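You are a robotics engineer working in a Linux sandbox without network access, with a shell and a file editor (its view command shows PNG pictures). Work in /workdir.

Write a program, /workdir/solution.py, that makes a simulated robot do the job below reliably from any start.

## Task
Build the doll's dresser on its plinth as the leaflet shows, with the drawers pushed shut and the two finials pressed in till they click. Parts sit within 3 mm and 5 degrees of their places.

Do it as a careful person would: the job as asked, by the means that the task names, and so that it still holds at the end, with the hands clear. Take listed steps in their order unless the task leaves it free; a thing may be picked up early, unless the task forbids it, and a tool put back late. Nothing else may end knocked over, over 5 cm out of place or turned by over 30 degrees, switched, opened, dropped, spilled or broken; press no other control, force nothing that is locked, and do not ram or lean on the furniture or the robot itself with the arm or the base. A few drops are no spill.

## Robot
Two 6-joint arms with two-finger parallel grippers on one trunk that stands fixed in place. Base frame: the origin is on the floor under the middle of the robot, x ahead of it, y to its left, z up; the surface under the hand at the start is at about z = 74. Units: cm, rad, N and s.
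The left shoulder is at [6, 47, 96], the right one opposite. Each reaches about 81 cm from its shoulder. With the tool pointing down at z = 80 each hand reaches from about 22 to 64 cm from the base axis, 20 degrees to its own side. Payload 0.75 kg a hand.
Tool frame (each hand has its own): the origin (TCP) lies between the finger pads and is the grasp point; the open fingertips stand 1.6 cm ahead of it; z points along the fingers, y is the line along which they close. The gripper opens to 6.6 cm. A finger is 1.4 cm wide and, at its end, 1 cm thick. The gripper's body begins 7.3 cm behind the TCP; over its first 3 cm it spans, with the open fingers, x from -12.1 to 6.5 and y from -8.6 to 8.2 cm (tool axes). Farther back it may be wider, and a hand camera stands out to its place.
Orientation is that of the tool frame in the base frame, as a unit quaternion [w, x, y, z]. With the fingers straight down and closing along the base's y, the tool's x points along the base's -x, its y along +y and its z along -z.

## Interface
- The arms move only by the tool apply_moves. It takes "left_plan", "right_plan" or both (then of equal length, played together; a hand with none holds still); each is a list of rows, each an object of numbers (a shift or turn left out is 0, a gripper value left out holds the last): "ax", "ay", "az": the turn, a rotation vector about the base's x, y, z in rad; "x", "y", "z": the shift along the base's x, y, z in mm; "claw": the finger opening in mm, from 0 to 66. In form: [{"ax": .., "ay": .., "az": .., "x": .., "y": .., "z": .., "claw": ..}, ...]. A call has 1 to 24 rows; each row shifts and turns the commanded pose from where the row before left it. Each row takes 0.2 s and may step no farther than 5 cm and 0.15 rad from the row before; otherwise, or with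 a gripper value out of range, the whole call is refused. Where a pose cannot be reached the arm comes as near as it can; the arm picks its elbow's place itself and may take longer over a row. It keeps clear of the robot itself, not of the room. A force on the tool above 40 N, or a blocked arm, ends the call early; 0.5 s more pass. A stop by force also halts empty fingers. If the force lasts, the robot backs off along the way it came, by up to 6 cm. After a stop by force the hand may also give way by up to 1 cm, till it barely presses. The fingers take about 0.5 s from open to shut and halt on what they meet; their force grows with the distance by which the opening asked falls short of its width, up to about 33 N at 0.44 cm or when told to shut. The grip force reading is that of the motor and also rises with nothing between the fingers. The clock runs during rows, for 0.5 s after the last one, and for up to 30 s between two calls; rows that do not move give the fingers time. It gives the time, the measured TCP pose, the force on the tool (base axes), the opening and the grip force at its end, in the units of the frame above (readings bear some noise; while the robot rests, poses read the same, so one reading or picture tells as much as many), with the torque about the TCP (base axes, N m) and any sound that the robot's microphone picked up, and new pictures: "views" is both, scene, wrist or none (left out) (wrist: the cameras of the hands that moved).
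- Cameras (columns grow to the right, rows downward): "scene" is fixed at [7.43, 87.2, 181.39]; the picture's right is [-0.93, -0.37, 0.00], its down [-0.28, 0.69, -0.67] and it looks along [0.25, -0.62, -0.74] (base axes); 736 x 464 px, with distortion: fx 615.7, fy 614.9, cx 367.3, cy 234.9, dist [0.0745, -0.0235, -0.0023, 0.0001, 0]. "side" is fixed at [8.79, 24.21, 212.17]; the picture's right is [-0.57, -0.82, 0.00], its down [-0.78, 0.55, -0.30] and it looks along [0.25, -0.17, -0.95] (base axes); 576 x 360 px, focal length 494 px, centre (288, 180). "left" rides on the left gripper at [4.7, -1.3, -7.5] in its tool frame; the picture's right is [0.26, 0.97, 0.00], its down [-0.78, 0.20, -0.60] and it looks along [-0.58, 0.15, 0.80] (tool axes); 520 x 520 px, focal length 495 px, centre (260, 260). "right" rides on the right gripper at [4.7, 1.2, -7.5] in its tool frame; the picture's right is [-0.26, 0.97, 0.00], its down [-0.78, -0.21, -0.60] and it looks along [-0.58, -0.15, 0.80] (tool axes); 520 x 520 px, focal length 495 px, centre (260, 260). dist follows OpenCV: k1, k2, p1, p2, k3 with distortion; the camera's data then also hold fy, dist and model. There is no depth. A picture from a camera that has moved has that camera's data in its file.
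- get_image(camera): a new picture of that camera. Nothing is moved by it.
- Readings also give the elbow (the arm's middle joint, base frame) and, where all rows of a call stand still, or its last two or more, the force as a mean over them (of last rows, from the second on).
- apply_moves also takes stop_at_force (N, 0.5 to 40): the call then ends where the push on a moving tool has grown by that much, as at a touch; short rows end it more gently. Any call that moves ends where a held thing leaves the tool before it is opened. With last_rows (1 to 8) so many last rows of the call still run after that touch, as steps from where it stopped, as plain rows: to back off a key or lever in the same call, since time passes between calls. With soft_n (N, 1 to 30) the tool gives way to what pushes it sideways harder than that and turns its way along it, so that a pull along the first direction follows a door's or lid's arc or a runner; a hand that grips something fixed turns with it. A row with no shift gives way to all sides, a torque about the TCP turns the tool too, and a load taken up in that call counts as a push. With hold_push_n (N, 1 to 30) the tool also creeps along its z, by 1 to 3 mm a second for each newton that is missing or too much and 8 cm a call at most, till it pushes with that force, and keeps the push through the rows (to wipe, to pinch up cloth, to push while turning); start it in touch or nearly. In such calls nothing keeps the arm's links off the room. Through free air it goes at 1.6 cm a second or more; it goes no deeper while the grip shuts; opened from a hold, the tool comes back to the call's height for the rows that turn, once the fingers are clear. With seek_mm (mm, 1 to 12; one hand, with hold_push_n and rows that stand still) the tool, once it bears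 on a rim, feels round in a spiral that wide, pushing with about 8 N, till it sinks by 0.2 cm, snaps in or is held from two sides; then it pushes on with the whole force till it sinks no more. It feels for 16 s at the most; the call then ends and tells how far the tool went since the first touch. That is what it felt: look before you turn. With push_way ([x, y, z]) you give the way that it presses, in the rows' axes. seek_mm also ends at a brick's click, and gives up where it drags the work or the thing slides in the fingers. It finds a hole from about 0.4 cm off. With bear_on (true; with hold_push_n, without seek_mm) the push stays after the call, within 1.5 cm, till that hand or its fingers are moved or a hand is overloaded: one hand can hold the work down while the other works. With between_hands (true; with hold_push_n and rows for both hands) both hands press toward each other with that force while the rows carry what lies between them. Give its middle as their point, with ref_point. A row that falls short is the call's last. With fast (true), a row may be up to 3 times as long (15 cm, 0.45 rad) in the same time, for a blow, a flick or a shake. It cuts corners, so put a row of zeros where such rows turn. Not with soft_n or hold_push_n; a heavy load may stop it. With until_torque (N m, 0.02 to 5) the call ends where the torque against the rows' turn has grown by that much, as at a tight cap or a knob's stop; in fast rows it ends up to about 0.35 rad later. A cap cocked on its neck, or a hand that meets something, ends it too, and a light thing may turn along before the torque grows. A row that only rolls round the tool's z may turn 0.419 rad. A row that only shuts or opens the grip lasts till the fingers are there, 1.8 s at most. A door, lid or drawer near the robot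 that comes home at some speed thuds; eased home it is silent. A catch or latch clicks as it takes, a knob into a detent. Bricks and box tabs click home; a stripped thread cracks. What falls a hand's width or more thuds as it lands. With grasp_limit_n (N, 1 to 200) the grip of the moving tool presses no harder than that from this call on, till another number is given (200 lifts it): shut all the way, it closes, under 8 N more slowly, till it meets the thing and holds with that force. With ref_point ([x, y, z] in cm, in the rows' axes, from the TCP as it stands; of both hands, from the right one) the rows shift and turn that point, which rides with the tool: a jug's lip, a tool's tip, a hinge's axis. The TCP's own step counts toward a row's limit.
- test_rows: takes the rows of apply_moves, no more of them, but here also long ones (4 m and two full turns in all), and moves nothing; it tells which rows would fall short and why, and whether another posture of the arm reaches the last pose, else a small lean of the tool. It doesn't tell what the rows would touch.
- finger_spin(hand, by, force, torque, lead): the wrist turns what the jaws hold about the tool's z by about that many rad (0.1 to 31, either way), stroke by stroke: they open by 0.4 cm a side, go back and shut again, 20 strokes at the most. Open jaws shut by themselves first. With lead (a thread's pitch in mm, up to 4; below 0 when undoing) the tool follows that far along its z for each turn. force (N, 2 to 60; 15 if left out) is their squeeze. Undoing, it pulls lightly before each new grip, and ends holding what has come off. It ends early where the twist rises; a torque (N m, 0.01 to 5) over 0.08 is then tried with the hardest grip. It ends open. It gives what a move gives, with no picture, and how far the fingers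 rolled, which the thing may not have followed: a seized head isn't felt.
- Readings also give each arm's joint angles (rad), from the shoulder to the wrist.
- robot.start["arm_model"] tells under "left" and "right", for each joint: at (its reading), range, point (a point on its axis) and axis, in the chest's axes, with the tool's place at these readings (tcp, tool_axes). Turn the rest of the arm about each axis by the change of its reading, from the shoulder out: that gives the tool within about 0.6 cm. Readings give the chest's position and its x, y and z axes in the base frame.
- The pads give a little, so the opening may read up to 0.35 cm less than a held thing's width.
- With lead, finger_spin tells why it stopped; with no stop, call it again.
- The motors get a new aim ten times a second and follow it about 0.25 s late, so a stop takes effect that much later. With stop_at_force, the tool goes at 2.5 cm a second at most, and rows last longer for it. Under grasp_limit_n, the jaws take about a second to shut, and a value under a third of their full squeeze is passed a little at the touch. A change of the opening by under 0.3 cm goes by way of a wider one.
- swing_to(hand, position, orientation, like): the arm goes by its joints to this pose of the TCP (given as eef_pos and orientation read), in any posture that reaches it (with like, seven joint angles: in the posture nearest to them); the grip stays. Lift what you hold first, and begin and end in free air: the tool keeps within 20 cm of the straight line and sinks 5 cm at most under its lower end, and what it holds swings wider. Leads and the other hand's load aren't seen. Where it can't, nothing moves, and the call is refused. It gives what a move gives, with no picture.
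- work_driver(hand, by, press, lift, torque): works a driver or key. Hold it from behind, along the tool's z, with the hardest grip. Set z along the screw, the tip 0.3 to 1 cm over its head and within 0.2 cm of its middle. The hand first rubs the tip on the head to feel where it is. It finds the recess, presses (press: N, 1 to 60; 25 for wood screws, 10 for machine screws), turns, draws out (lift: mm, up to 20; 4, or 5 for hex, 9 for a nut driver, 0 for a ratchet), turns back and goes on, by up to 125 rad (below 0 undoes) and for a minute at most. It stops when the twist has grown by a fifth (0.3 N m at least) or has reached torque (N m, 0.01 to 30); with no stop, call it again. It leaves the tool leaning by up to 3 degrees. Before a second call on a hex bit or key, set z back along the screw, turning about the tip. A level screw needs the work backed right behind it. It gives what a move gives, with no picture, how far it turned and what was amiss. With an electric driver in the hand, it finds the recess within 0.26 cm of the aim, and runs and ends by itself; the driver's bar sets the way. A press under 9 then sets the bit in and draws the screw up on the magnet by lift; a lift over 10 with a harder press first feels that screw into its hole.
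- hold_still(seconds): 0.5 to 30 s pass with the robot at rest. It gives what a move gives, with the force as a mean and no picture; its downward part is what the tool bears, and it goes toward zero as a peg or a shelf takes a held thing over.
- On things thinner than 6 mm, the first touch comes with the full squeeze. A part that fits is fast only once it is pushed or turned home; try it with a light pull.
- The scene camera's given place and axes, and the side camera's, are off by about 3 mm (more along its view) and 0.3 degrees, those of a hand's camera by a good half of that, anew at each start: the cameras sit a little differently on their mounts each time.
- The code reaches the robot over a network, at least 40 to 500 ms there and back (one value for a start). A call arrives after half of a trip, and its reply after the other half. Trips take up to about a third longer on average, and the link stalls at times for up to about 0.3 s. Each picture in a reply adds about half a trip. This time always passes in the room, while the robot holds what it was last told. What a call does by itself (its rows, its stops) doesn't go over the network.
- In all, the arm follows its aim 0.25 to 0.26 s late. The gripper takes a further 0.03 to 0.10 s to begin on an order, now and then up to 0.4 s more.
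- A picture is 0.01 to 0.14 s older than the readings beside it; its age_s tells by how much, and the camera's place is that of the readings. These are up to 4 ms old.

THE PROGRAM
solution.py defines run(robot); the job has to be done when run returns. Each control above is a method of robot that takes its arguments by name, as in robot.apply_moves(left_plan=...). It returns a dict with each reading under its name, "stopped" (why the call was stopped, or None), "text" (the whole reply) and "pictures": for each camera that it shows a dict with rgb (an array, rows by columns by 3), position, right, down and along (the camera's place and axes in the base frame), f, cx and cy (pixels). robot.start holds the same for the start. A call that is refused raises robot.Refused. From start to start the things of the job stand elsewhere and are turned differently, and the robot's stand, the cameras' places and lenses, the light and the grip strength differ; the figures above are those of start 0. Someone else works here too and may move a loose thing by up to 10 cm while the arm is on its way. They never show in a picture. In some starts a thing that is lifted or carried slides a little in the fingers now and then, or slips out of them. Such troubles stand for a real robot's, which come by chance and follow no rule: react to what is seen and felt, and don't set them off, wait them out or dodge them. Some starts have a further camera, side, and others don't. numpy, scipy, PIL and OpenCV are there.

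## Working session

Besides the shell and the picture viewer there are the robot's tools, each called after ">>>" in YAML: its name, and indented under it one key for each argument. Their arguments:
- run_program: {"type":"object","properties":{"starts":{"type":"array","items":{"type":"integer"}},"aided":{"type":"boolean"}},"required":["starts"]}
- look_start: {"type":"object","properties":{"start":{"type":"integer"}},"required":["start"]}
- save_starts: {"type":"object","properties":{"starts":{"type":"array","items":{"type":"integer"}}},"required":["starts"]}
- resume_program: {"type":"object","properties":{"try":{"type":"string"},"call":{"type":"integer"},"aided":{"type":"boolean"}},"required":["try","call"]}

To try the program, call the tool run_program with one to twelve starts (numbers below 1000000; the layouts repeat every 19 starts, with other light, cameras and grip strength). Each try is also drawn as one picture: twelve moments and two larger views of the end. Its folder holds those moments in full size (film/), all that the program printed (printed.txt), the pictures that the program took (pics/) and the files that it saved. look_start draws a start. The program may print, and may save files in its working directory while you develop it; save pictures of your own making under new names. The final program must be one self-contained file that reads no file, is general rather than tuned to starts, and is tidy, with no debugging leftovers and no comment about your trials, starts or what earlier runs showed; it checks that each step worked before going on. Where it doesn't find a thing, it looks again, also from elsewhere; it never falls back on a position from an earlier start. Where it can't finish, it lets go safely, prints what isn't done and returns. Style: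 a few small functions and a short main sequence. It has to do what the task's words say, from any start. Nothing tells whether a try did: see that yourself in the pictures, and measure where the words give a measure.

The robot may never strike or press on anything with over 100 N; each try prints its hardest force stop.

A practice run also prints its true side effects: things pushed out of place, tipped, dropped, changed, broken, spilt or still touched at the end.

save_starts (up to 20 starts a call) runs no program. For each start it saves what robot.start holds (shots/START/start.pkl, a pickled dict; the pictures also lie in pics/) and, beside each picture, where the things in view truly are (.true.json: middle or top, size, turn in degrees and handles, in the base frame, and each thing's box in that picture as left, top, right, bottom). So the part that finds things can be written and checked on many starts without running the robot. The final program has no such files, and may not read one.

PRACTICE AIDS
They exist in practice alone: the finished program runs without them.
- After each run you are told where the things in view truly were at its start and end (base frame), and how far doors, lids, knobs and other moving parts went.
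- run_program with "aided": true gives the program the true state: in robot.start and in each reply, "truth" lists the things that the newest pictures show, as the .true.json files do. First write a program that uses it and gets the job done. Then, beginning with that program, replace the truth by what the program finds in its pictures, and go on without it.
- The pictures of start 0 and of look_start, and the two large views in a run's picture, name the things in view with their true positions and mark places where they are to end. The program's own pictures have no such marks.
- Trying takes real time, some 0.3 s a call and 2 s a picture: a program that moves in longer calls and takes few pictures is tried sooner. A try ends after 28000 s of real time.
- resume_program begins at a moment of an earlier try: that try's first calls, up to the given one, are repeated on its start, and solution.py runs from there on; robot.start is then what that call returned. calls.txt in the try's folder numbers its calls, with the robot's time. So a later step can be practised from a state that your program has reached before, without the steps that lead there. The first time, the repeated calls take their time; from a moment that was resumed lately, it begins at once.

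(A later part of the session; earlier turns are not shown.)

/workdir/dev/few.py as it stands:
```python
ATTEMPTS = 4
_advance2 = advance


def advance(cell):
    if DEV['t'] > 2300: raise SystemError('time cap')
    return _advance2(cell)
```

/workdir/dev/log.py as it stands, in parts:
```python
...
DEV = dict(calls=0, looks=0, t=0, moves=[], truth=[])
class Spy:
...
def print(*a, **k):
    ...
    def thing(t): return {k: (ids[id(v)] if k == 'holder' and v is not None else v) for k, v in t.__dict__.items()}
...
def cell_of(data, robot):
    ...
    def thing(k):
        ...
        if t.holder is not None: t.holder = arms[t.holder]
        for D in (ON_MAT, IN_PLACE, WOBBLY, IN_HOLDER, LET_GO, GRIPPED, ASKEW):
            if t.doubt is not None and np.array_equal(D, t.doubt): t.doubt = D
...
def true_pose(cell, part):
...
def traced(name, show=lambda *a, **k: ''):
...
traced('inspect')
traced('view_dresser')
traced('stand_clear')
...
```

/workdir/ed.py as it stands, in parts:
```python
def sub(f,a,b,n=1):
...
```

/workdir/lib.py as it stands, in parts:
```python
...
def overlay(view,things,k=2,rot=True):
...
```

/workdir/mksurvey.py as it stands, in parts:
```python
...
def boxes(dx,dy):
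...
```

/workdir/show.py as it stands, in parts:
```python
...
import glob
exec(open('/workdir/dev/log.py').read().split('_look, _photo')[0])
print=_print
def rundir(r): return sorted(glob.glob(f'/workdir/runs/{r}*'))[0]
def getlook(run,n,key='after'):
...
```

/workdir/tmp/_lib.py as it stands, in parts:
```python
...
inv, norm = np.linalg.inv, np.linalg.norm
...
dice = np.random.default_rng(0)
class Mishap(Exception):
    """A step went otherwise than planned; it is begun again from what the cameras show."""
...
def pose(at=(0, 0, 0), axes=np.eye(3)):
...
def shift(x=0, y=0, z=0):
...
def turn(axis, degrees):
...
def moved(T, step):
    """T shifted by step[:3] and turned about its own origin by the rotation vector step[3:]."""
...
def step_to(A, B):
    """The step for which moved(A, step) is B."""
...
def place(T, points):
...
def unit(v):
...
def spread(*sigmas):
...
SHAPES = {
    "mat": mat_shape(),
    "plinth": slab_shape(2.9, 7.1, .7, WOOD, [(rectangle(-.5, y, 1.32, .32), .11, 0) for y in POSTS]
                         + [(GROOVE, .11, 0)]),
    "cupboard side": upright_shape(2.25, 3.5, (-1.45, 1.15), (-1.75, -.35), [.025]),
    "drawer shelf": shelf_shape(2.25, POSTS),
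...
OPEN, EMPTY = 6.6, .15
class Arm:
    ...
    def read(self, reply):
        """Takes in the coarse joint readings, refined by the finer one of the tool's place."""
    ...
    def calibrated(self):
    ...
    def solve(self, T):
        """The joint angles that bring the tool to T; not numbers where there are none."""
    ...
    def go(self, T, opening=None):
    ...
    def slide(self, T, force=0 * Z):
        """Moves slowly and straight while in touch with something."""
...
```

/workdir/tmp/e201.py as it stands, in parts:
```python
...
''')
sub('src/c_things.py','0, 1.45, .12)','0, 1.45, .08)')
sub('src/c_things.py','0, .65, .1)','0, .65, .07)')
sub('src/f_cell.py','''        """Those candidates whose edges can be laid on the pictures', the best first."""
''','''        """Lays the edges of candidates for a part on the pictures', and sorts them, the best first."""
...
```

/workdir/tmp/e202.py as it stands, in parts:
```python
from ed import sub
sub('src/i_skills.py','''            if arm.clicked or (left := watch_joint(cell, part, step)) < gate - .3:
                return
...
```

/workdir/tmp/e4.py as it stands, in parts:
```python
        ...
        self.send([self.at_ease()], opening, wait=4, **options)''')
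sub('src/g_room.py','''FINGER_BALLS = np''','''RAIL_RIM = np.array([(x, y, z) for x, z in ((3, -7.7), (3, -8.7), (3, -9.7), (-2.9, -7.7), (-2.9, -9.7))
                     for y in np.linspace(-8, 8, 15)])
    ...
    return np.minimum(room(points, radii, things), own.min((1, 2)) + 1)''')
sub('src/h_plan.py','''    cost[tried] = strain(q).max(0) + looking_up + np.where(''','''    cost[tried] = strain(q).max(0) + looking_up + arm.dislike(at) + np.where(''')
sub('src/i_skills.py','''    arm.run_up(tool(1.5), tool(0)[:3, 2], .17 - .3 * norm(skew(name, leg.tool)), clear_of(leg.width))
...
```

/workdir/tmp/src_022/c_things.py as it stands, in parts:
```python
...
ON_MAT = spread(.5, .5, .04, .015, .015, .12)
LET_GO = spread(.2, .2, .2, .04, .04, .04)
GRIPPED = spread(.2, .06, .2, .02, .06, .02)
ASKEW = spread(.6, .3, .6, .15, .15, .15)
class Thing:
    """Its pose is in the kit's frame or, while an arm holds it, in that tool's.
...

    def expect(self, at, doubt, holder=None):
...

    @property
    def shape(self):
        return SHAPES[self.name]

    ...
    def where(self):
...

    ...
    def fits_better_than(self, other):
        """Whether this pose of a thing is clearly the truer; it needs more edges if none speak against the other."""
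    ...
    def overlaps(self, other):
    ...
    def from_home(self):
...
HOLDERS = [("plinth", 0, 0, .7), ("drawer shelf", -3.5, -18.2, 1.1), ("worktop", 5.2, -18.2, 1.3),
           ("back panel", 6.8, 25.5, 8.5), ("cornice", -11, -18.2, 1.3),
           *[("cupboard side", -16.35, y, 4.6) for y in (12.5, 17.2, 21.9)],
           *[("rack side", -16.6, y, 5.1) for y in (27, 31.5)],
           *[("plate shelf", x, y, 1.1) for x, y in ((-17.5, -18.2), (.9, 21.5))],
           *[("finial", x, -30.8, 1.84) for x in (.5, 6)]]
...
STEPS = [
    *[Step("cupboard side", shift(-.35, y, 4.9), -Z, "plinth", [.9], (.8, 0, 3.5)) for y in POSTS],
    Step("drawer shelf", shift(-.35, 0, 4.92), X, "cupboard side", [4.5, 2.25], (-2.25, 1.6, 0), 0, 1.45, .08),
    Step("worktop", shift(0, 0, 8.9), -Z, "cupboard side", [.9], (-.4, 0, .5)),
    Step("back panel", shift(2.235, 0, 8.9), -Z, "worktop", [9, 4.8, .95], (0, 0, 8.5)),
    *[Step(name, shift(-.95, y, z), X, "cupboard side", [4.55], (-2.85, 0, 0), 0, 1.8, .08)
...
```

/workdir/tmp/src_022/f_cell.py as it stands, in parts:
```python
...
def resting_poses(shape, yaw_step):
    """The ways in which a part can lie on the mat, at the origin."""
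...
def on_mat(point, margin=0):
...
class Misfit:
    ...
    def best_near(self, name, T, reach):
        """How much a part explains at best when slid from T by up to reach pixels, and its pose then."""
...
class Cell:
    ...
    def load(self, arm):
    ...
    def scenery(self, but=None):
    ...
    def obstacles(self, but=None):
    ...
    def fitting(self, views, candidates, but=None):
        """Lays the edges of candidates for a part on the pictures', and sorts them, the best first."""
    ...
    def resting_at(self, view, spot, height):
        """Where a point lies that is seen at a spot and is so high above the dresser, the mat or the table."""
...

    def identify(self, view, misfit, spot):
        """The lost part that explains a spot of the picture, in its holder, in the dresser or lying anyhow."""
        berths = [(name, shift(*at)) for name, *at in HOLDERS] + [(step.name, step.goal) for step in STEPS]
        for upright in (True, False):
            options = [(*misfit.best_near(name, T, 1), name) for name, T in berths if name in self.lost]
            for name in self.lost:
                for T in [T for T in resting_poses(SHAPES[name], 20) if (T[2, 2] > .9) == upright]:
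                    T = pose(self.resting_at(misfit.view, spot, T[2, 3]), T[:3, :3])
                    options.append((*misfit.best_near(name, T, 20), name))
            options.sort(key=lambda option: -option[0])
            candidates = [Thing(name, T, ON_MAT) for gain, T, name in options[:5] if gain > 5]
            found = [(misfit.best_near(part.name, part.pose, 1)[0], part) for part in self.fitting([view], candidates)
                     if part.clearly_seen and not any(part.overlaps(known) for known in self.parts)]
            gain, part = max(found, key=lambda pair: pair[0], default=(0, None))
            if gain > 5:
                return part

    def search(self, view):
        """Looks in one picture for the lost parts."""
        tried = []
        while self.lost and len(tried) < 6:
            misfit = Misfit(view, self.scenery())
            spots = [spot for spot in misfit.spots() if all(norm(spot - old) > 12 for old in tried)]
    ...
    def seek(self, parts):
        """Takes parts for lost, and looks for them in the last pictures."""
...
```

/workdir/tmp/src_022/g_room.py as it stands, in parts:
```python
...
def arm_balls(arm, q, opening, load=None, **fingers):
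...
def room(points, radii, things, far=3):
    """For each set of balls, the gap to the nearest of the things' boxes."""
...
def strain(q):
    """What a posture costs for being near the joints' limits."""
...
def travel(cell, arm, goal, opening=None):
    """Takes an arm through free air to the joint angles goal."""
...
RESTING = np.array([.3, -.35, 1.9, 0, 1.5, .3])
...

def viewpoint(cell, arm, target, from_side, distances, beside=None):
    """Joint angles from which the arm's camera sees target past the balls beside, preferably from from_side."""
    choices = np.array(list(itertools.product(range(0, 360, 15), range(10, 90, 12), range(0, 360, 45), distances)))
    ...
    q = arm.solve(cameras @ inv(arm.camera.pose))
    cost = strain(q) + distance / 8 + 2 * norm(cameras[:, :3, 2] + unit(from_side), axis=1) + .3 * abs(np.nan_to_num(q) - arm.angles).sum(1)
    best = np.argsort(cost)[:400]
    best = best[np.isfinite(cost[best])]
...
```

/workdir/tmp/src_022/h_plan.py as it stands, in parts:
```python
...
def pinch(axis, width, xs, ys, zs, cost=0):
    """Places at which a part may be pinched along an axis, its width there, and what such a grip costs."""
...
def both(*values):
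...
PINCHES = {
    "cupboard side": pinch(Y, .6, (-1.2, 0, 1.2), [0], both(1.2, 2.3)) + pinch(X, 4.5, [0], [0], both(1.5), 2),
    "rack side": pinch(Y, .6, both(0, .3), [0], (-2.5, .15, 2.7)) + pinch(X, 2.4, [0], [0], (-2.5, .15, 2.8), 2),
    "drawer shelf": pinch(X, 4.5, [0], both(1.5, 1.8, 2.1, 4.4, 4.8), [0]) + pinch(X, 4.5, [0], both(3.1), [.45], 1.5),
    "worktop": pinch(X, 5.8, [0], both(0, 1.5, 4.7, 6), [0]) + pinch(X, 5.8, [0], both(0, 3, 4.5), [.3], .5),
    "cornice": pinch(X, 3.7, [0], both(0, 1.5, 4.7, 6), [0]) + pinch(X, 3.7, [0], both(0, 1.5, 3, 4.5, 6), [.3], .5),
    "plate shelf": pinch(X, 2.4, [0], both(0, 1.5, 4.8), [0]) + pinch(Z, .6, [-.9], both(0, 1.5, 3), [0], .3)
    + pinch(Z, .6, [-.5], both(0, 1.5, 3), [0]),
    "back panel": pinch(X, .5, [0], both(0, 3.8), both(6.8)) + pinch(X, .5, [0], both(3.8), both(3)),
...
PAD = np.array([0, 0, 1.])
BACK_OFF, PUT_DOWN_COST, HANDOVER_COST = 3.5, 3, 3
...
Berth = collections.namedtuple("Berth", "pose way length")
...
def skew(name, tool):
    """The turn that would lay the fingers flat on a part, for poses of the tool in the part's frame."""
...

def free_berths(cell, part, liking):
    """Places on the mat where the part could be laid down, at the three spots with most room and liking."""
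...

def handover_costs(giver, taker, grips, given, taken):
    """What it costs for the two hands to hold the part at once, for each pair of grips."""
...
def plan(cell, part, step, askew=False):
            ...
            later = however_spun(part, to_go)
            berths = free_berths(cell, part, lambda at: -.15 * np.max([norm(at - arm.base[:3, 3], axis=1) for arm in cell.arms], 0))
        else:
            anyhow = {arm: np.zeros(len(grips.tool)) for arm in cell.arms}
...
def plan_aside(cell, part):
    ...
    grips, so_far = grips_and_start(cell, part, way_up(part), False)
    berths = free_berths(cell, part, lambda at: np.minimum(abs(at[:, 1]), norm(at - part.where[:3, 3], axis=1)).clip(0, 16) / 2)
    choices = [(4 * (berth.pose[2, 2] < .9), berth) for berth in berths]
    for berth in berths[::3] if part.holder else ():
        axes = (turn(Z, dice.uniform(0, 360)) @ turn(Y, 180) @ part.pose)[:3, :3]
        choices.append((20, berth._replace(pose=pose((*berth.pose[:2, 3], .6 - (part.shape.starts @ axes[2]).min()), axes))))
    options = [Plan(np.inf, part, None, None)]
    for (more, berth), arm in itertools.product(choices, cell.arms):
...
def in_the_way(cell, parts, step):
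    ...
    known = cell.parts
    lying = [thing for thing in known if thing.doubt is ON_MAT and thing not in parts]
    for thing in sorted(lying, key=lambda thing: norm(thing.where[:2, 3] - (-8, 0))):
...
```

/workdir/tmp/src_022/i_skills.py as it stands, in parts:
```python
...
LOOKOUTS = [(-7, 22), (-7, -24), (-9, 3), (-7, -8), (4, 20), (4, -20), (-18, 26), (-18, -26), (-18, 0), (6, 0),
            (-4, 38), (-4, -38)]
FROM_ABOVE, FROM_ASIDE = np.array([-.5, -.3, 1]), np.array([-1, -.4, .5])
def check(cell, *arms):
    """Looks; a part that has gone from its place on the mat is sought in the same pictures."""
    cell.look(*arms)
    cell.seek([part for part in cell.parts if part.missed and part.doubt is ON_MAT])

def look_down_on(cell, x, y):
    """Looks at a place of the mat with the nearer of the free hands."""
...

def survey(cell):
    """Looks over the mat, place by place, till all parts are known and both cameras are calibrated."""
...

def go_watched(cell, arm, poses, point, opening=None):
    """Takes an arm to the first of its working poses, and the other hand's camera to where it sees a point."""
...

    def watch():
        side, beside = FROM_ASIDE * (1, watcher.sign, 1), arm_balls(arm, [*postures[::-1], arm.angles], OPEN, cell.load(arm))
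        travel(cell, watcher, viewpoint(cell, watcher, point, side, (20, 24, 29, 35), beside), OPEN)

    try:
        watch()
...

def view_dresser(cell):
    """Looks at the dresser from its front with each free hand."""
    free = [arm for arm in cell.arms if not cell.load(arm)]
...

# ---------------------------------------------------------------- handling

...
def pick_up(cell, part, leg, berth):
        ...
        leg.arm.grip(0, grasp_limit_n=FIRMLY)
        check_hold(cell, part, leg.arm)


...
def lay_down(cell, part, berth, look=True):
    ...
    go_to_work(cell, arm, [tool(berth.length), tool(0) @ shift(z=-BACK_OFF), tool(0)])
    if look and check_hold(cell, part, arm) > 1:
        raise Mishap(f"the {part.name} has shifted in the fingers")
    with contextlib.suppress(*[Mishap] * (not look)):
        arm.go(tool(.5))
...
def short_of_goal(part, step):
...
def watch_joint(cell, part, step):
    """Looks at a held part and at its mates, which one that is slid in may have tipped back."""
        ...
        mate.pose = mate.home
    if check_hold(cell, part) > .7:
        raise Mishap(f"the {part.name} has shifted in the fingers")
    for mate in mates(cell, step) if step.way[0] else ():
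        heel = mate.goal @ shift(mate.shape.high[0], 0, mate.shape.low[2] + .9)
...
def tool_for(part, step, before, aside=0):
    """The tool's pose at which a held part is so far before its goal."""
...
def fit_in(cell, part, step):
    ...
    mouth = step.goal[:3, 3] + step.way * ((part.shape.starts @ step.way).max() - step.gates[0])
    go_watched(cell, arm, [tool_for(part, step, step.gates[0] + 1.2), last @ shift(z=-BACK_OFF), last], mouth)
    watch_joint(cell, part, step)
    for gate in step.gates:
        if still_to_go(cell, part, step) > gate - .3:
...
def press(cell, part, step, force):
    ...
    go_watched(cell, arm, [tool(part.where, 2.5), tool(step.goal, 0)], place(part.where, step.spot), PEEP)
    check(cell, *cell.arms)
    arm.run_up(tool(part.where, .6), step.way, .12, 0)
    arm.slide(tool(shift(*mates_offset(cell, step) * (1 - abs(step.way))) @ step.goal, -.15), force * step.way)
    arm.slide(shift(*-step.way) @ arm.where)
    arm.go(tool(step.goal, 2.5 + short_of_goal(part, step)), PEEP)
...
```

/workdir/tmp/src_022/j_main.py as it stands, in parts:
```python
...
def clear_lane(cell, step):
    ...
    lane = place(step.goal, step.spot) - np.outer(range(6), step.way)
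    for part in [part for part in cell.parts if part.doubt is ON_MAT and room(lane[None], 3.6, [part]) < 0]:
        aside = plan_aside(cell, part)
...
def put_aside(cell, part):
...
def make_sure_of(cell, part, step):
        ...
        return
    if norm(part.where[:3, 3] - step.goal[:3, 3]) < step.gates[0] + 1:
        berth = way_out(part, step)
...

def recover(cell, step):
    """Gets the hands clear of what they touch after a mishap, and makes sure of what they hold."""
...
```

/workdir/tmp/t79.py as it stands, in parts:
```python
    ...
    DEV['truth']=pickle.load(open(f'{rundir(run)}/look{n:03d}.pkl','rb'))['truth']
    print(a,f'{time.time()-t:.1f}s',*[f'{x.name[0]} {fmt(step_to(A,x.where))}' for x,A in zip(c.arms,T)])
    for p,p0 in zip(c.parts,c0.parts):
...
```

```bash
cd /workdir; cat > tmp/e203.py <<'E'
from ed import sub
import re
# --- things
sub('src/c_things.py','''LET_GO = spread''','''ASTRAY = spread(.8, .8, .8, .15, .15, .15)
LET_GO = spread''')
sub('src/c_things.py','''    @property
    def shape(self):''','''    def adopt(self, other):
        self.pose, self.edges_found, self.edges_in_view = other.pose, other.edges_found, other.edges_in_view

    @property
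    def lying(self):
        return self.doubt is ON_MAT or self.doubt is ASTRAY

    @property
    def shape(self):''')
# --- identify
s=open('src/f_cell.py').read()
a=s.index('    def identify(self'); b=s.index('    def search(self')
s=s[:a]+'''    def identify(self, view, misfit, spot):
        """The lost part that explains a spot of the picture: in its holder, in the dresser, upright or astray."""
        berths = [(name, shift(*at)) for name, *at in HOLDERS] + [(step.name, step.goal) for step in STEPS]
        options, best = [(*misfit.best_near(name, T, 1), name) for name, T in berths if name in self.lost], None
        for doubt, count in ((ON_MAT, 5), (ASTRAY, 8)):
            for name in self.lost:
                for T in resting_poses(SHAPES[name], 20):
                    if (T[2, 2] > .9) == (doubt is ON_MAT) and not (T[2, 2] < -.9 and "shelf" in name):
                        T = pose(self.resting_at(misfit.view, spot, T[2, 3]), T[:3, :3])
                        options.append((*misfit.best_near(name, T, 20), name))
            options.sort(key=lambda option: -option[0])
            candidates = [Thing(name, T, doubt) for gain, T, name in options[:count] if gain > 5]
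            found = [(misfit.best_near(part.name, part.pose, 1)[0], part) for part in self.fitting([view], candidates)
                     if part.clearly_seen and not any(part.overlaps(known) for known in self.parts)]
            gain, part = max(found, key=lambda pair: pair[0], default=(0, None))
            if gain > 5 and (not best or part.fits_better_than(best)):
                best = part
            if best and best.edges_found > .8 * best.edges_in_view:
                break
        return best

'''+s[b:]
open('src/f_cell.py','w').write(s)
# --- viewpoint
sub('src/g_room.py','''def viewpoint(cell, arm, target, from_side, distances, beside=None):
    """Joint angles from which the arm's camera sees target past the balls beside, preferably from from_side."""''',
'''def viewpoint(cell, arm, target, from_side, distances, beside=None, keenness=2):
    """Joint angles from which the arm's camera sees target past the balls beside, preferably from from_side."""''')
sub('src/g_room.py','''    cost = strain(q) + distance / 8 + 2 * norm(cameras[:, :3, 2] + unit(from_side), axis=1) + .3 * abs(np.nan_to_num(q) - arm.angles).sum(1)
''','''    cost = strain(q) + distance / 8 + .3 * abs(np.nan_to_num(q) - arm.angles).sum(1)
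    cost += keenness * norm(cameras[:, :3, 2] + unit(from_side), axis=1)
''')
# --- pinches
sub('src/h_plan.py','''+ pinch(X, 4.5, [0], [0], both(1.5), 2),''','''+ pinch(X, 4.5, [0], [0], both(1.5), 2)
    + pinch(X, 4.5, [0], both(.45), both(1.5), 4),''')
sub('src/h_plan.py','''+ pinch(X, 2.4, [0], [0], (-2.5, .15, 2.8), 2),''','''+ pinch(X, 2.4, [0], [0], (-2.5, .15, 2.8), 2)
    + pinch(X, 2.4, [0], both(.45), (-2.5, .15, 2.8), 4),''')
sub('src/h_plan.py','''both(0, 3, 4.5), [.3], .5),''','''both(0, 3, 4.5), [.3], .5)
    + pinch(X, 5.8, [0], both(0, 4.5), [-.3], 2),''')
sub('src/h_plan.py','''both(0, 1.5, 3, 4.5, 6), [.3], .5),''','''both(0, 1.5, 3, 4.5, 6), [.3], .5)
    + pinch(X, 3.7, [0], both(0, 4.5), [-.3], 2),''')
sub('src/h_plan.py','''    + pinch(Z, .6, [-.5], both(0, 1.5, 3), [0]),''','''    + pinch(Z, .6, [-.5], both(0, 1.5, 3), [0]) + pinch(X, 2.4, [0], both(0, 4.8), [.45], 3),''')
# --- berths
s=open('src/h_plan.py').read()
a=s.index('def free_berths('); b=s.index('def handover_costs(')
s=s[:a]+'''def free_spots(cell, part, liking):
    """The three spots of the mat with most room and liking."""
    spots = np.array([(x, y, 1) for x in range(-17, 6) for y in range(-30, 31)], float)
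    holders = SHAPES["mat"].boxes[1:]
    space = norm(np.maximum(abs(spots[:, None] - holders.mean(2)) - np.ptp(holders, axis=2) / 2, 0), axis=2).min(1)
    merit = np.minimum(space, room(spots[:, None], 0, cell.obstacles(but=part)[2:], 7)) + liking(spots)
    for _ in range(3):
        spot = spots[merit.argmax()]
        merit[norm(spots - spot, axis=1) < 6] = -np.inf
        yield spot[:2]


def free_berths(cell, part, spots):
    """The poses in which the part could be laid down at these spots."""
    things = cell.obstacles(but=part)
    for spot, rest in itertools.product(spots, resting_poses(part.shape, 30)):
        points = np.maximum(place(shift(*spot) @ rest, part.shape.points), (-np.inf, -np.inf, .6))[None]
        if on_mat(points, -.5) and room(points, 0, things[:2]) > .5 and room(points, 0, things[2:]) > 1.4:
            yield Berth(shift(*spot) @ rest, -Z, 3.5)


'''+s[b:]
s=s.replace('''            berths = free_berths(cell, part, lambda at: -.15 * np.max([norm(at - arm.base[:3, 3], axis=1) for arm in cell.arms], 0))
''','''            spots = free_spots(cell, part, lambda at: -.15 * np.max([norm(at - arm.base[:3, 3], axis=1) for arm in cell.arms], 0))
            berths = list(free_berths(cell, part, spots))
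''')
s=s.replace('''    berths = free_berths(cell, part, lambda at: np.minimum(abs(at[:, 1]), norm(at - part.where[:3, 3], axis=1)).clip(0, 16) / 2)
    choices = [(4 * (berth.pose[2, 2] < .9), berth) for berth in berths]
    for berth in berths[::3] if part.holder else ():
        axes = (turn(Z, dice.uniform(0, 360)) @ turn(Y, 180) @ part.pose)[:3, :3]
        choices.append((20, berth._replace(pose=pose((*berth.pose[:2, 3], .6 - (part.shape.starts @ axes[2]).min()), axes))))
''','''    spots = [*free_spots(cell, part, lambda at: np.minimum(abs(at[:, 1]), norm(at - part.where[:3, 3], axis=1)).clip(0, 16) / 2)]
    choices = [(4 * (berth.pose[2, 2] < .9), berth) for berth in free_berths(cell, part, spots)]
    for spot, yaw in itertools.product(spots, range(0, 360, 30)) if part.holder else ():
        axes = (turn(Z, yaw) @ turn(Y, 180) @ part.pose)[:3, :3]
        T = pose((*spot, .6 - (part.shape.starts @ axes[2]).min()), axes)
        choices.append((20 - 20 * min(room(place(T, part.shape.points)[None], 0, cell.obstacles(but=part))[0], .6), Berth(T, -Z, 3.5)))
''').replace("20 - 20 * min(","32 - 20 * min(")
s=s.replace("if thing.doubt is ON_MAT and thing not in parts","if thing.lying and thing not in parts")
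open('src/h_plan.py','w').write(s)
# --- skills
s=open('src/i_skills.py').read()
s=s.replace("if part.missed and part.doubt is ON_MAT]","if part.missed and part.lying]")
a=s.index('def survey(cell):'); b=s.index('# ---------------------------------------------------------------- handling')
s=s[:a]+'''def view_closely(cell, point):
    """Looks at a point with each free hand, from its own side."""
    free = [arm for arm in cell.arms if not cell.load(arm)]
    for arm in free:
        other, side = arm.other, np.array([-1, -arm.sign, 1.1])
        beside = arm_balls(other, other.angles, OPEN, cell.load(other))
        travel(cell, arm, viewpoint(cell, arm, point, side, (25, 30, 35), beside, keenness=5), OPEN)
    check(cell, *free)


def best_rival(cell, part, guesses):
    """The part as it best fits the last pictures, when tried in these poses."""
    return cell.fitting(cell.views, [Thing(part.name, T, 4 * part.doubt, part.holder) for T in guesses], but=part)[0]


def refind(cell, part, guesses, clearly=True):
    """Tries other poses for a part whose edges fit the last pictures poorly; tells whether it is seen then."""
    if not part.clearly_seen:
        best = best_rival(cell, part, [part.pose, *guesses])
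        if (best.clearly_seen if clearly else best.seen) and best.fits_better_than(part):
            part.adopt(best)
    return part.seen


def examine(cell, part):
    """Finds which way up a part lies that has gone astray, and how high on other things."""
    view_closely(cell, part.pose[:3, 3])
    if part in cell.parts:
        middle = shift(*(part.shape.low + part.shape.high) / 2)
        flipped = best_rival(cell, part, [part.pose @ middle @ turn(axis, 180) @ inv(middle) for axis in (X, Y, Z)])
        if flipped.merit > 1.08 * part.merit + 5:
            part.adopt(flipped)
        part.expect(part.pose, ON_MAT)
        cell.seek([] if part.clearly_seen else [part])


def survey(cell):
    """Looks over the mat, place by place, till all parts are known and both cameras are calibrated."""
    for x, y in LOOKOUTS:
        if cell.lost or not all(arm.calibrated for arm in cell.arms):
            look_down_on(cell, x, y)
        for part in [part for part in cell.parts if part.doubt is ASTRAY and all(arm.calibrated for arm in cell.arms)]:
            with contextlib.suppress(Mishap):
                examine(cell, part)


def go_watched(cell, arm, poses, point, opening=None, side=None):
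    """Takes an arm to the first of its working poses, and the other hand's camera to where it sees a point."""
    watcher, postures = arm.other, arm.solve(np.array(poses))
    if not np.isfinite(postures).all():
        raise Mishap(f"that is out of the {arm.name} arm's reach")
    side, keenness = (FROM_ASIDE * (1, watcher.sign, 1), 2) if side is None else (side, 5)

    def watch():
        beside = arm_balls(arm, [*postures[::-1], arm.angles], OPEN, cell.load(arm) if keenness == 2 else None)
        travel(cell, watcher, viewpoint(cell, watcher, point, side, (20, 24, 29, 35)[keenness // 3:], beside, keenness), OPEN)

    try:
        watch()
        travel(cell, arm, postures[0], opening)
    except Mishap:
        travel(cell, watcher, RESTING)
        travel(cell, arm, postures[0], opening)
        with contextlib.suppress(Mishap):
            watch()


def slips(part):
    """The poses in the hand to which a part is likely to have slid or swung."""
    slides = [shift(x, 0, z) for x, z in ((.6, 0), (-.6, 0), (0, .6), (0, 1.2), (.6, .8), (-.6, .8))]
    swings = [turn(Y, angle) for angle in both(5, 10, 16, 23, 31, 40, 50, 62, 75, 90)]
    askew = part.home[:3, :3] @ skew(part.name, inv(part.home))
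    squarings = [moved(np.eye(4), np.r_[0, 0, 0, -share * askew]) for share in (.5, 1) if part.doubt is ASKEW]
    return [shift(*PAD) @ slip @ shift(*-PAD) @ part.home for slip in squarings + slides + swings]


def check_hold(cell, part, *arms, most=1.5):
    """Finds how a part sits in the fingers, by these arms' cameras or both; it may have slid by so much at most."""
    if part.holder.opening < EMPTY:
        raise Mishap(f"the {part.name} has slipped out of the fingers")
    check(cell, *arms or cell.arms)
    if not refind(cell, part, slips(part)) and part.edges_in_view > 1.5 * part.enough_edges:
        raise Mishap(f"the {part.name} is not to be seen in the {part.holder.name} hand")
    slip, part.home = norm(part.from_home() * (1, 1, 1, 4, 4, 4)), part.pose
    if slip > most:
        raise Mishap(f"the {part.name} has shifted in the fingers")


def study_hold(cell, part, lean):
    """Finds a part that may have slid far in the fingers, by the other hand's look at the plane in which it slides."""
    arm, watcher = part.holder, part.holder.other
    natural = unit(FROM_ASIDE * (1, 2 * watcher.sign, 1))
    side = arm.where[:3, 1] * np.sign(arm.where[:3, 1] @ natural) + lean * natural
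    beside = arm_balls(arm, arm.angles, OPEN)
    travel(cell, watcher, viewpoint(cell, watcher, part.where[:3, 3], side, (26, 31, 37), beside, keenness=5), OPEN)
    check(cell, *cell.arms)
    best, axes = best_rival(cell, part, [part.pose, *slips(part)]), np.eye(3)[abs(part.pose[1, :3]) < .7]
    for axis in [*axes, *axes]:
        slid = best_rival(cell, part, [best.pose @ shift(*far * axis) for far in both(.7, 1.4, 2.1, 2.8, 3.6)])
        best = slid if slid.merit > best.merit + part.enough_edges / 2 else best
    if best.merit > part.merit + part.enough_edges / 2:
        part.adopt(best)
    if not part.seen:
        raise Mishap(f"the {part.name} is not to be seen in the {arm.name} hand")
    part.home = part.pose


'''+s[b:]
s=s.replace('''def go_watched(cell, arm, poses, point, opening=None, side=None):''','''def go_watched(cell, arm, poses, point, opening=None):''')
s=s.replace('''    side, keenness = (FROM_ASIDE * (1, watcher.sign, 1), 2) if side is None else (side, 5)

    def watch():
        beside = arm_balls(arm, [*postures[::-1], arm.angles], OPEN, cell.load(arm) if keenness == 2 else None)
        travel(cell, watcher, viewpoint(cell, watcher, point, side, (20, 24, 29, 35)[keenness // 3:], beside, keenness), OPEN)
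''','''
    def watch():
        side, beside = FROM_ASIDE * (1, watcher.sign, 1), arm_balls(arm, [*postures[::-1], arm.angles], OPEN, cell.load(arm))
        travel(cell, watcher, viewpoint(cell, watcher, point, side, (20, 24, 29, 35), beside), OPEN)
''')
s=s.replace('''        check_hold(cell, part, leg.arm)
''','''        check_hold(cell, part, leg.arm, most=3)
''')
s=s.replace('''    if look and check_hold(cell, part, arm) > 1:
        raise Mishap(f"the {part.name} has shifted in the fingers")
''','''    if look:
        check_hold(cell, part, arm, most=1)
''')
s=s.replace('''    if check_hold(cell, part) > .7:
        raise Mishap(f"the {part.name} has shifted in the fingers")
''','''    check_hold(cell, part, most=.7)
''')
s=s.replace('''    go_watched(cell, arm, [tool_for(part, step, step.gates[0] + 1.2), last @ shift(z=-BACK_OFF), last], mouth)
    watch_joint(cell, part, step)
''','''    stops = [step.gates[0] + above for above in (5, 3.2) if step.way[2] and part.shape.high[1] > 5]
    stops = [stop for stop in stops if np.isfinite(strain(arm.solve(tool_for(part, step, stop))))][:1] + [step.gates[0] + 1.2]
    go_watched(cell, arm, [*[tool_for(part, step, stop) for stop in stops], last @ shift(z=-BACK_OFF), last], mouth)
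    watch_joint(cell, part, step)
    for stop in stops[1:]:
        arm.go(tool_for(part, step, stop))
        watch_joint(cell, part, step)
''')
open('src/i_skills.py','w').write(s)
# --- main
s=open('src/j_main.py').read()
s=s.replace("if part.doubt is ON_MAT and room(lane","if part.lying and room(lane")
s=s.replace('''        check(cell, *cell.arms)
        if not part.clearly_seen:
            view_dresser(cell)
''','''        check(cell, *cell.arms)
        if not part.clearly_seen or attempt == 2:
            view_closely(cell, step.goal[:3, 3])
''')
s=s.replace('''    view_dresser(cell)
    built =''','''    view_closely(cell, Z * max(part.goal[2, 3] for part in cell.parts if part.goal is not None) / 2)
    built =''')
a=s.index('    if norm(part.where[:3, 3] - step.goal[:3, 3]) < step.gates[0] + 1:'); b=s.index('def recover(')
s=s[:a]+'''    if norm(part.where[:3, 3] - step.goal[:3, 3]) < step.gates[0] + 5:
        for length in (step.gates[0] + 1.2 - short_of_goal(part, step), -3 * step.way[2]):
            with contextlib.suppress(Mishap):
                arm.slide(shift(*-step.way * max(length, 0)) @ arm.where)
    for lean in (.5, 3):
        with contextlib.suppress(Mishap):
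            study_hold(cell, part, lean)
            return
    put_aside(cell, part)


'''+s[b:]
open('src/j_main.py','w').write(s)
sub('dev/log.py',"traced('view_dresser')","traced('view_closely')\ntraced('examine', lambda c, p: f'{p.name} {p.where[:3, 3]}')\ntraced('study_hold')")
sub('dev/log.py',"LET_GO, GRIPPED, ASKEW)","LET_GO, GRIPPED, ASKEW, ASTRAY)")
E
PYTHONPATH=. python3 tmp/e203.py; grep -n "view_dresser\|is ON_MAT" src/*.py; python3 build.py dev/log.py dev/few.py; cat lib.py | head -20
cat > tmp/t86.py <<'E'
"""t86.py RUN:look:name ... : search for a lost part in logged pictures"""
import sys,time; sys.path.insert(0,'/workdir')
from show import *
ims=[];lab=[]
for a in sys.argv[1:]:
    run,n,name=a.split(':'); name=name.replace('_',' ')
    c,views=getlook(run,int(n)); DEV['truth']=pickle.load(open(f'{rundir(run)}/look{int(n):03d}.pkl','rb'))['truth']
    c.parts=[p for p in c.parts if not (p.name==name and p.lying)]
    old=list(c.parts); t=time.time()
    for v in views: c.search(v)
    new=[p for p in c.parts if p not in old]
    print(a,c.lost,f'{time.time()-t:.1f}s',[f"{p.name} {'astray' if p.doubt is ASTRAY else 'mat'} {p.edges_found:.0f}/{p.edges_in_view:.0f} {p.where[:3,3]} {np.degrees(step_to(np.eye(4), p.where)[3:]).round()}{true_pose(c,p)}" for p in new])
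    for v in views: ims.append(overlay(v,c.scenery(),1)); lab.append(a[-20:])
sheet('a',ims,min(3,len(ims)),lab)
E
grep -n "search \[.*shelf" runs/019_start38/log.txt runs/019_start56/log.txt runs/019_start55/log.txt -B1 | grep -o "019_start[0-9]*\|look[0-9]*" | paste -s | cut -c1-600
```

```text
src/c_things.py:31:        return self.doubt is ON_MAT or self.doubt is ASTRAY
src/f_cell.py:197:                    if (T[2, 2] > .9) == (doubt is ON_MAT) and not (T[2, 2] < -.9 and "shelf" in name):
2278 lines
import build as _b
open('/workdir/tmp/_lib.py','w').write(_b.source())
exec(compile(_b.source(),'/workdir/tmp/_lib.py','exec'))
from tools import load,truth,save,sheet,hcat,up
import pickle,time,sys
np.set_printoptions(linewidth=200,suppress=True,precision=2)
OFF={0:(0,0),8:(0,0),11:(0,0),1:(-5,0),3:(0,5),15:(0,5),17:(0,5),4:(-5,10),6:(5,10),7:(0,-5),16:(0,-5),18:(5,0)}
def origin(s):
    o=OFF.get(s%19,(-5,-5)); return np.array([54+o[0],7.5+o[1],76.5])
class Fake:
    class Refused(Exception): pass
    def __init__(s,start): s.start=start
def overlay(view,things,k=2,rot=True):
    e=visible_edges(view,things); t,w=match(view,things,e,3); at=view.project(edge_points(things,e))
    im=cv2.resize(view.rgb,None,fx=k,fy=k,interpolation=cv2.INTER_CUBIC)
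    for u,o,w in zip(at,norm(t-at,axis=1),w):
        cv2.circle(im,tuple(np.round(((u+.5)*k-.5)*8).astype(int).tolist()),8 if k>1 else 5,(0,255,255) if o<1 and w>.05 else (255,0,255),-1,cv2.LINE_AA,3)
    h=cv2.resize(draw(view,things).hidden.astype(np.uint8),None,fx=k,fy=k,interpolation=cv2.INTER_NEAREST)
    cv2.drawContours(im,cv2.findContours(h,cv2.RETR_LIST,cv2.CHAIN_APPROX_NONE)[0],-1,(255,128,0),1)
    return np.rot90(im,2) if rot else im
019_start38	019_start38	019_start38	019_start38	look87	019_start38	019_start38	look88	019_start38	019_start38	look89	019_start38	019_start38	look90	019_start38	019_start38	look91	019_start38	019_start38	look92	019_start38	019_start38	look93	019_start38	019_start38	look94	019_start38	019_start38	look95	019_start38	019_start38	look96	019_start38	019_start38	019_start38	019_start38	019_start38	019_start56	019_start56	019_start56	019_start56	look117	019_start56	019_start56	look118	019_start56	019_start56	look119	019_start56	019_start56	019_start56	019_start56
```

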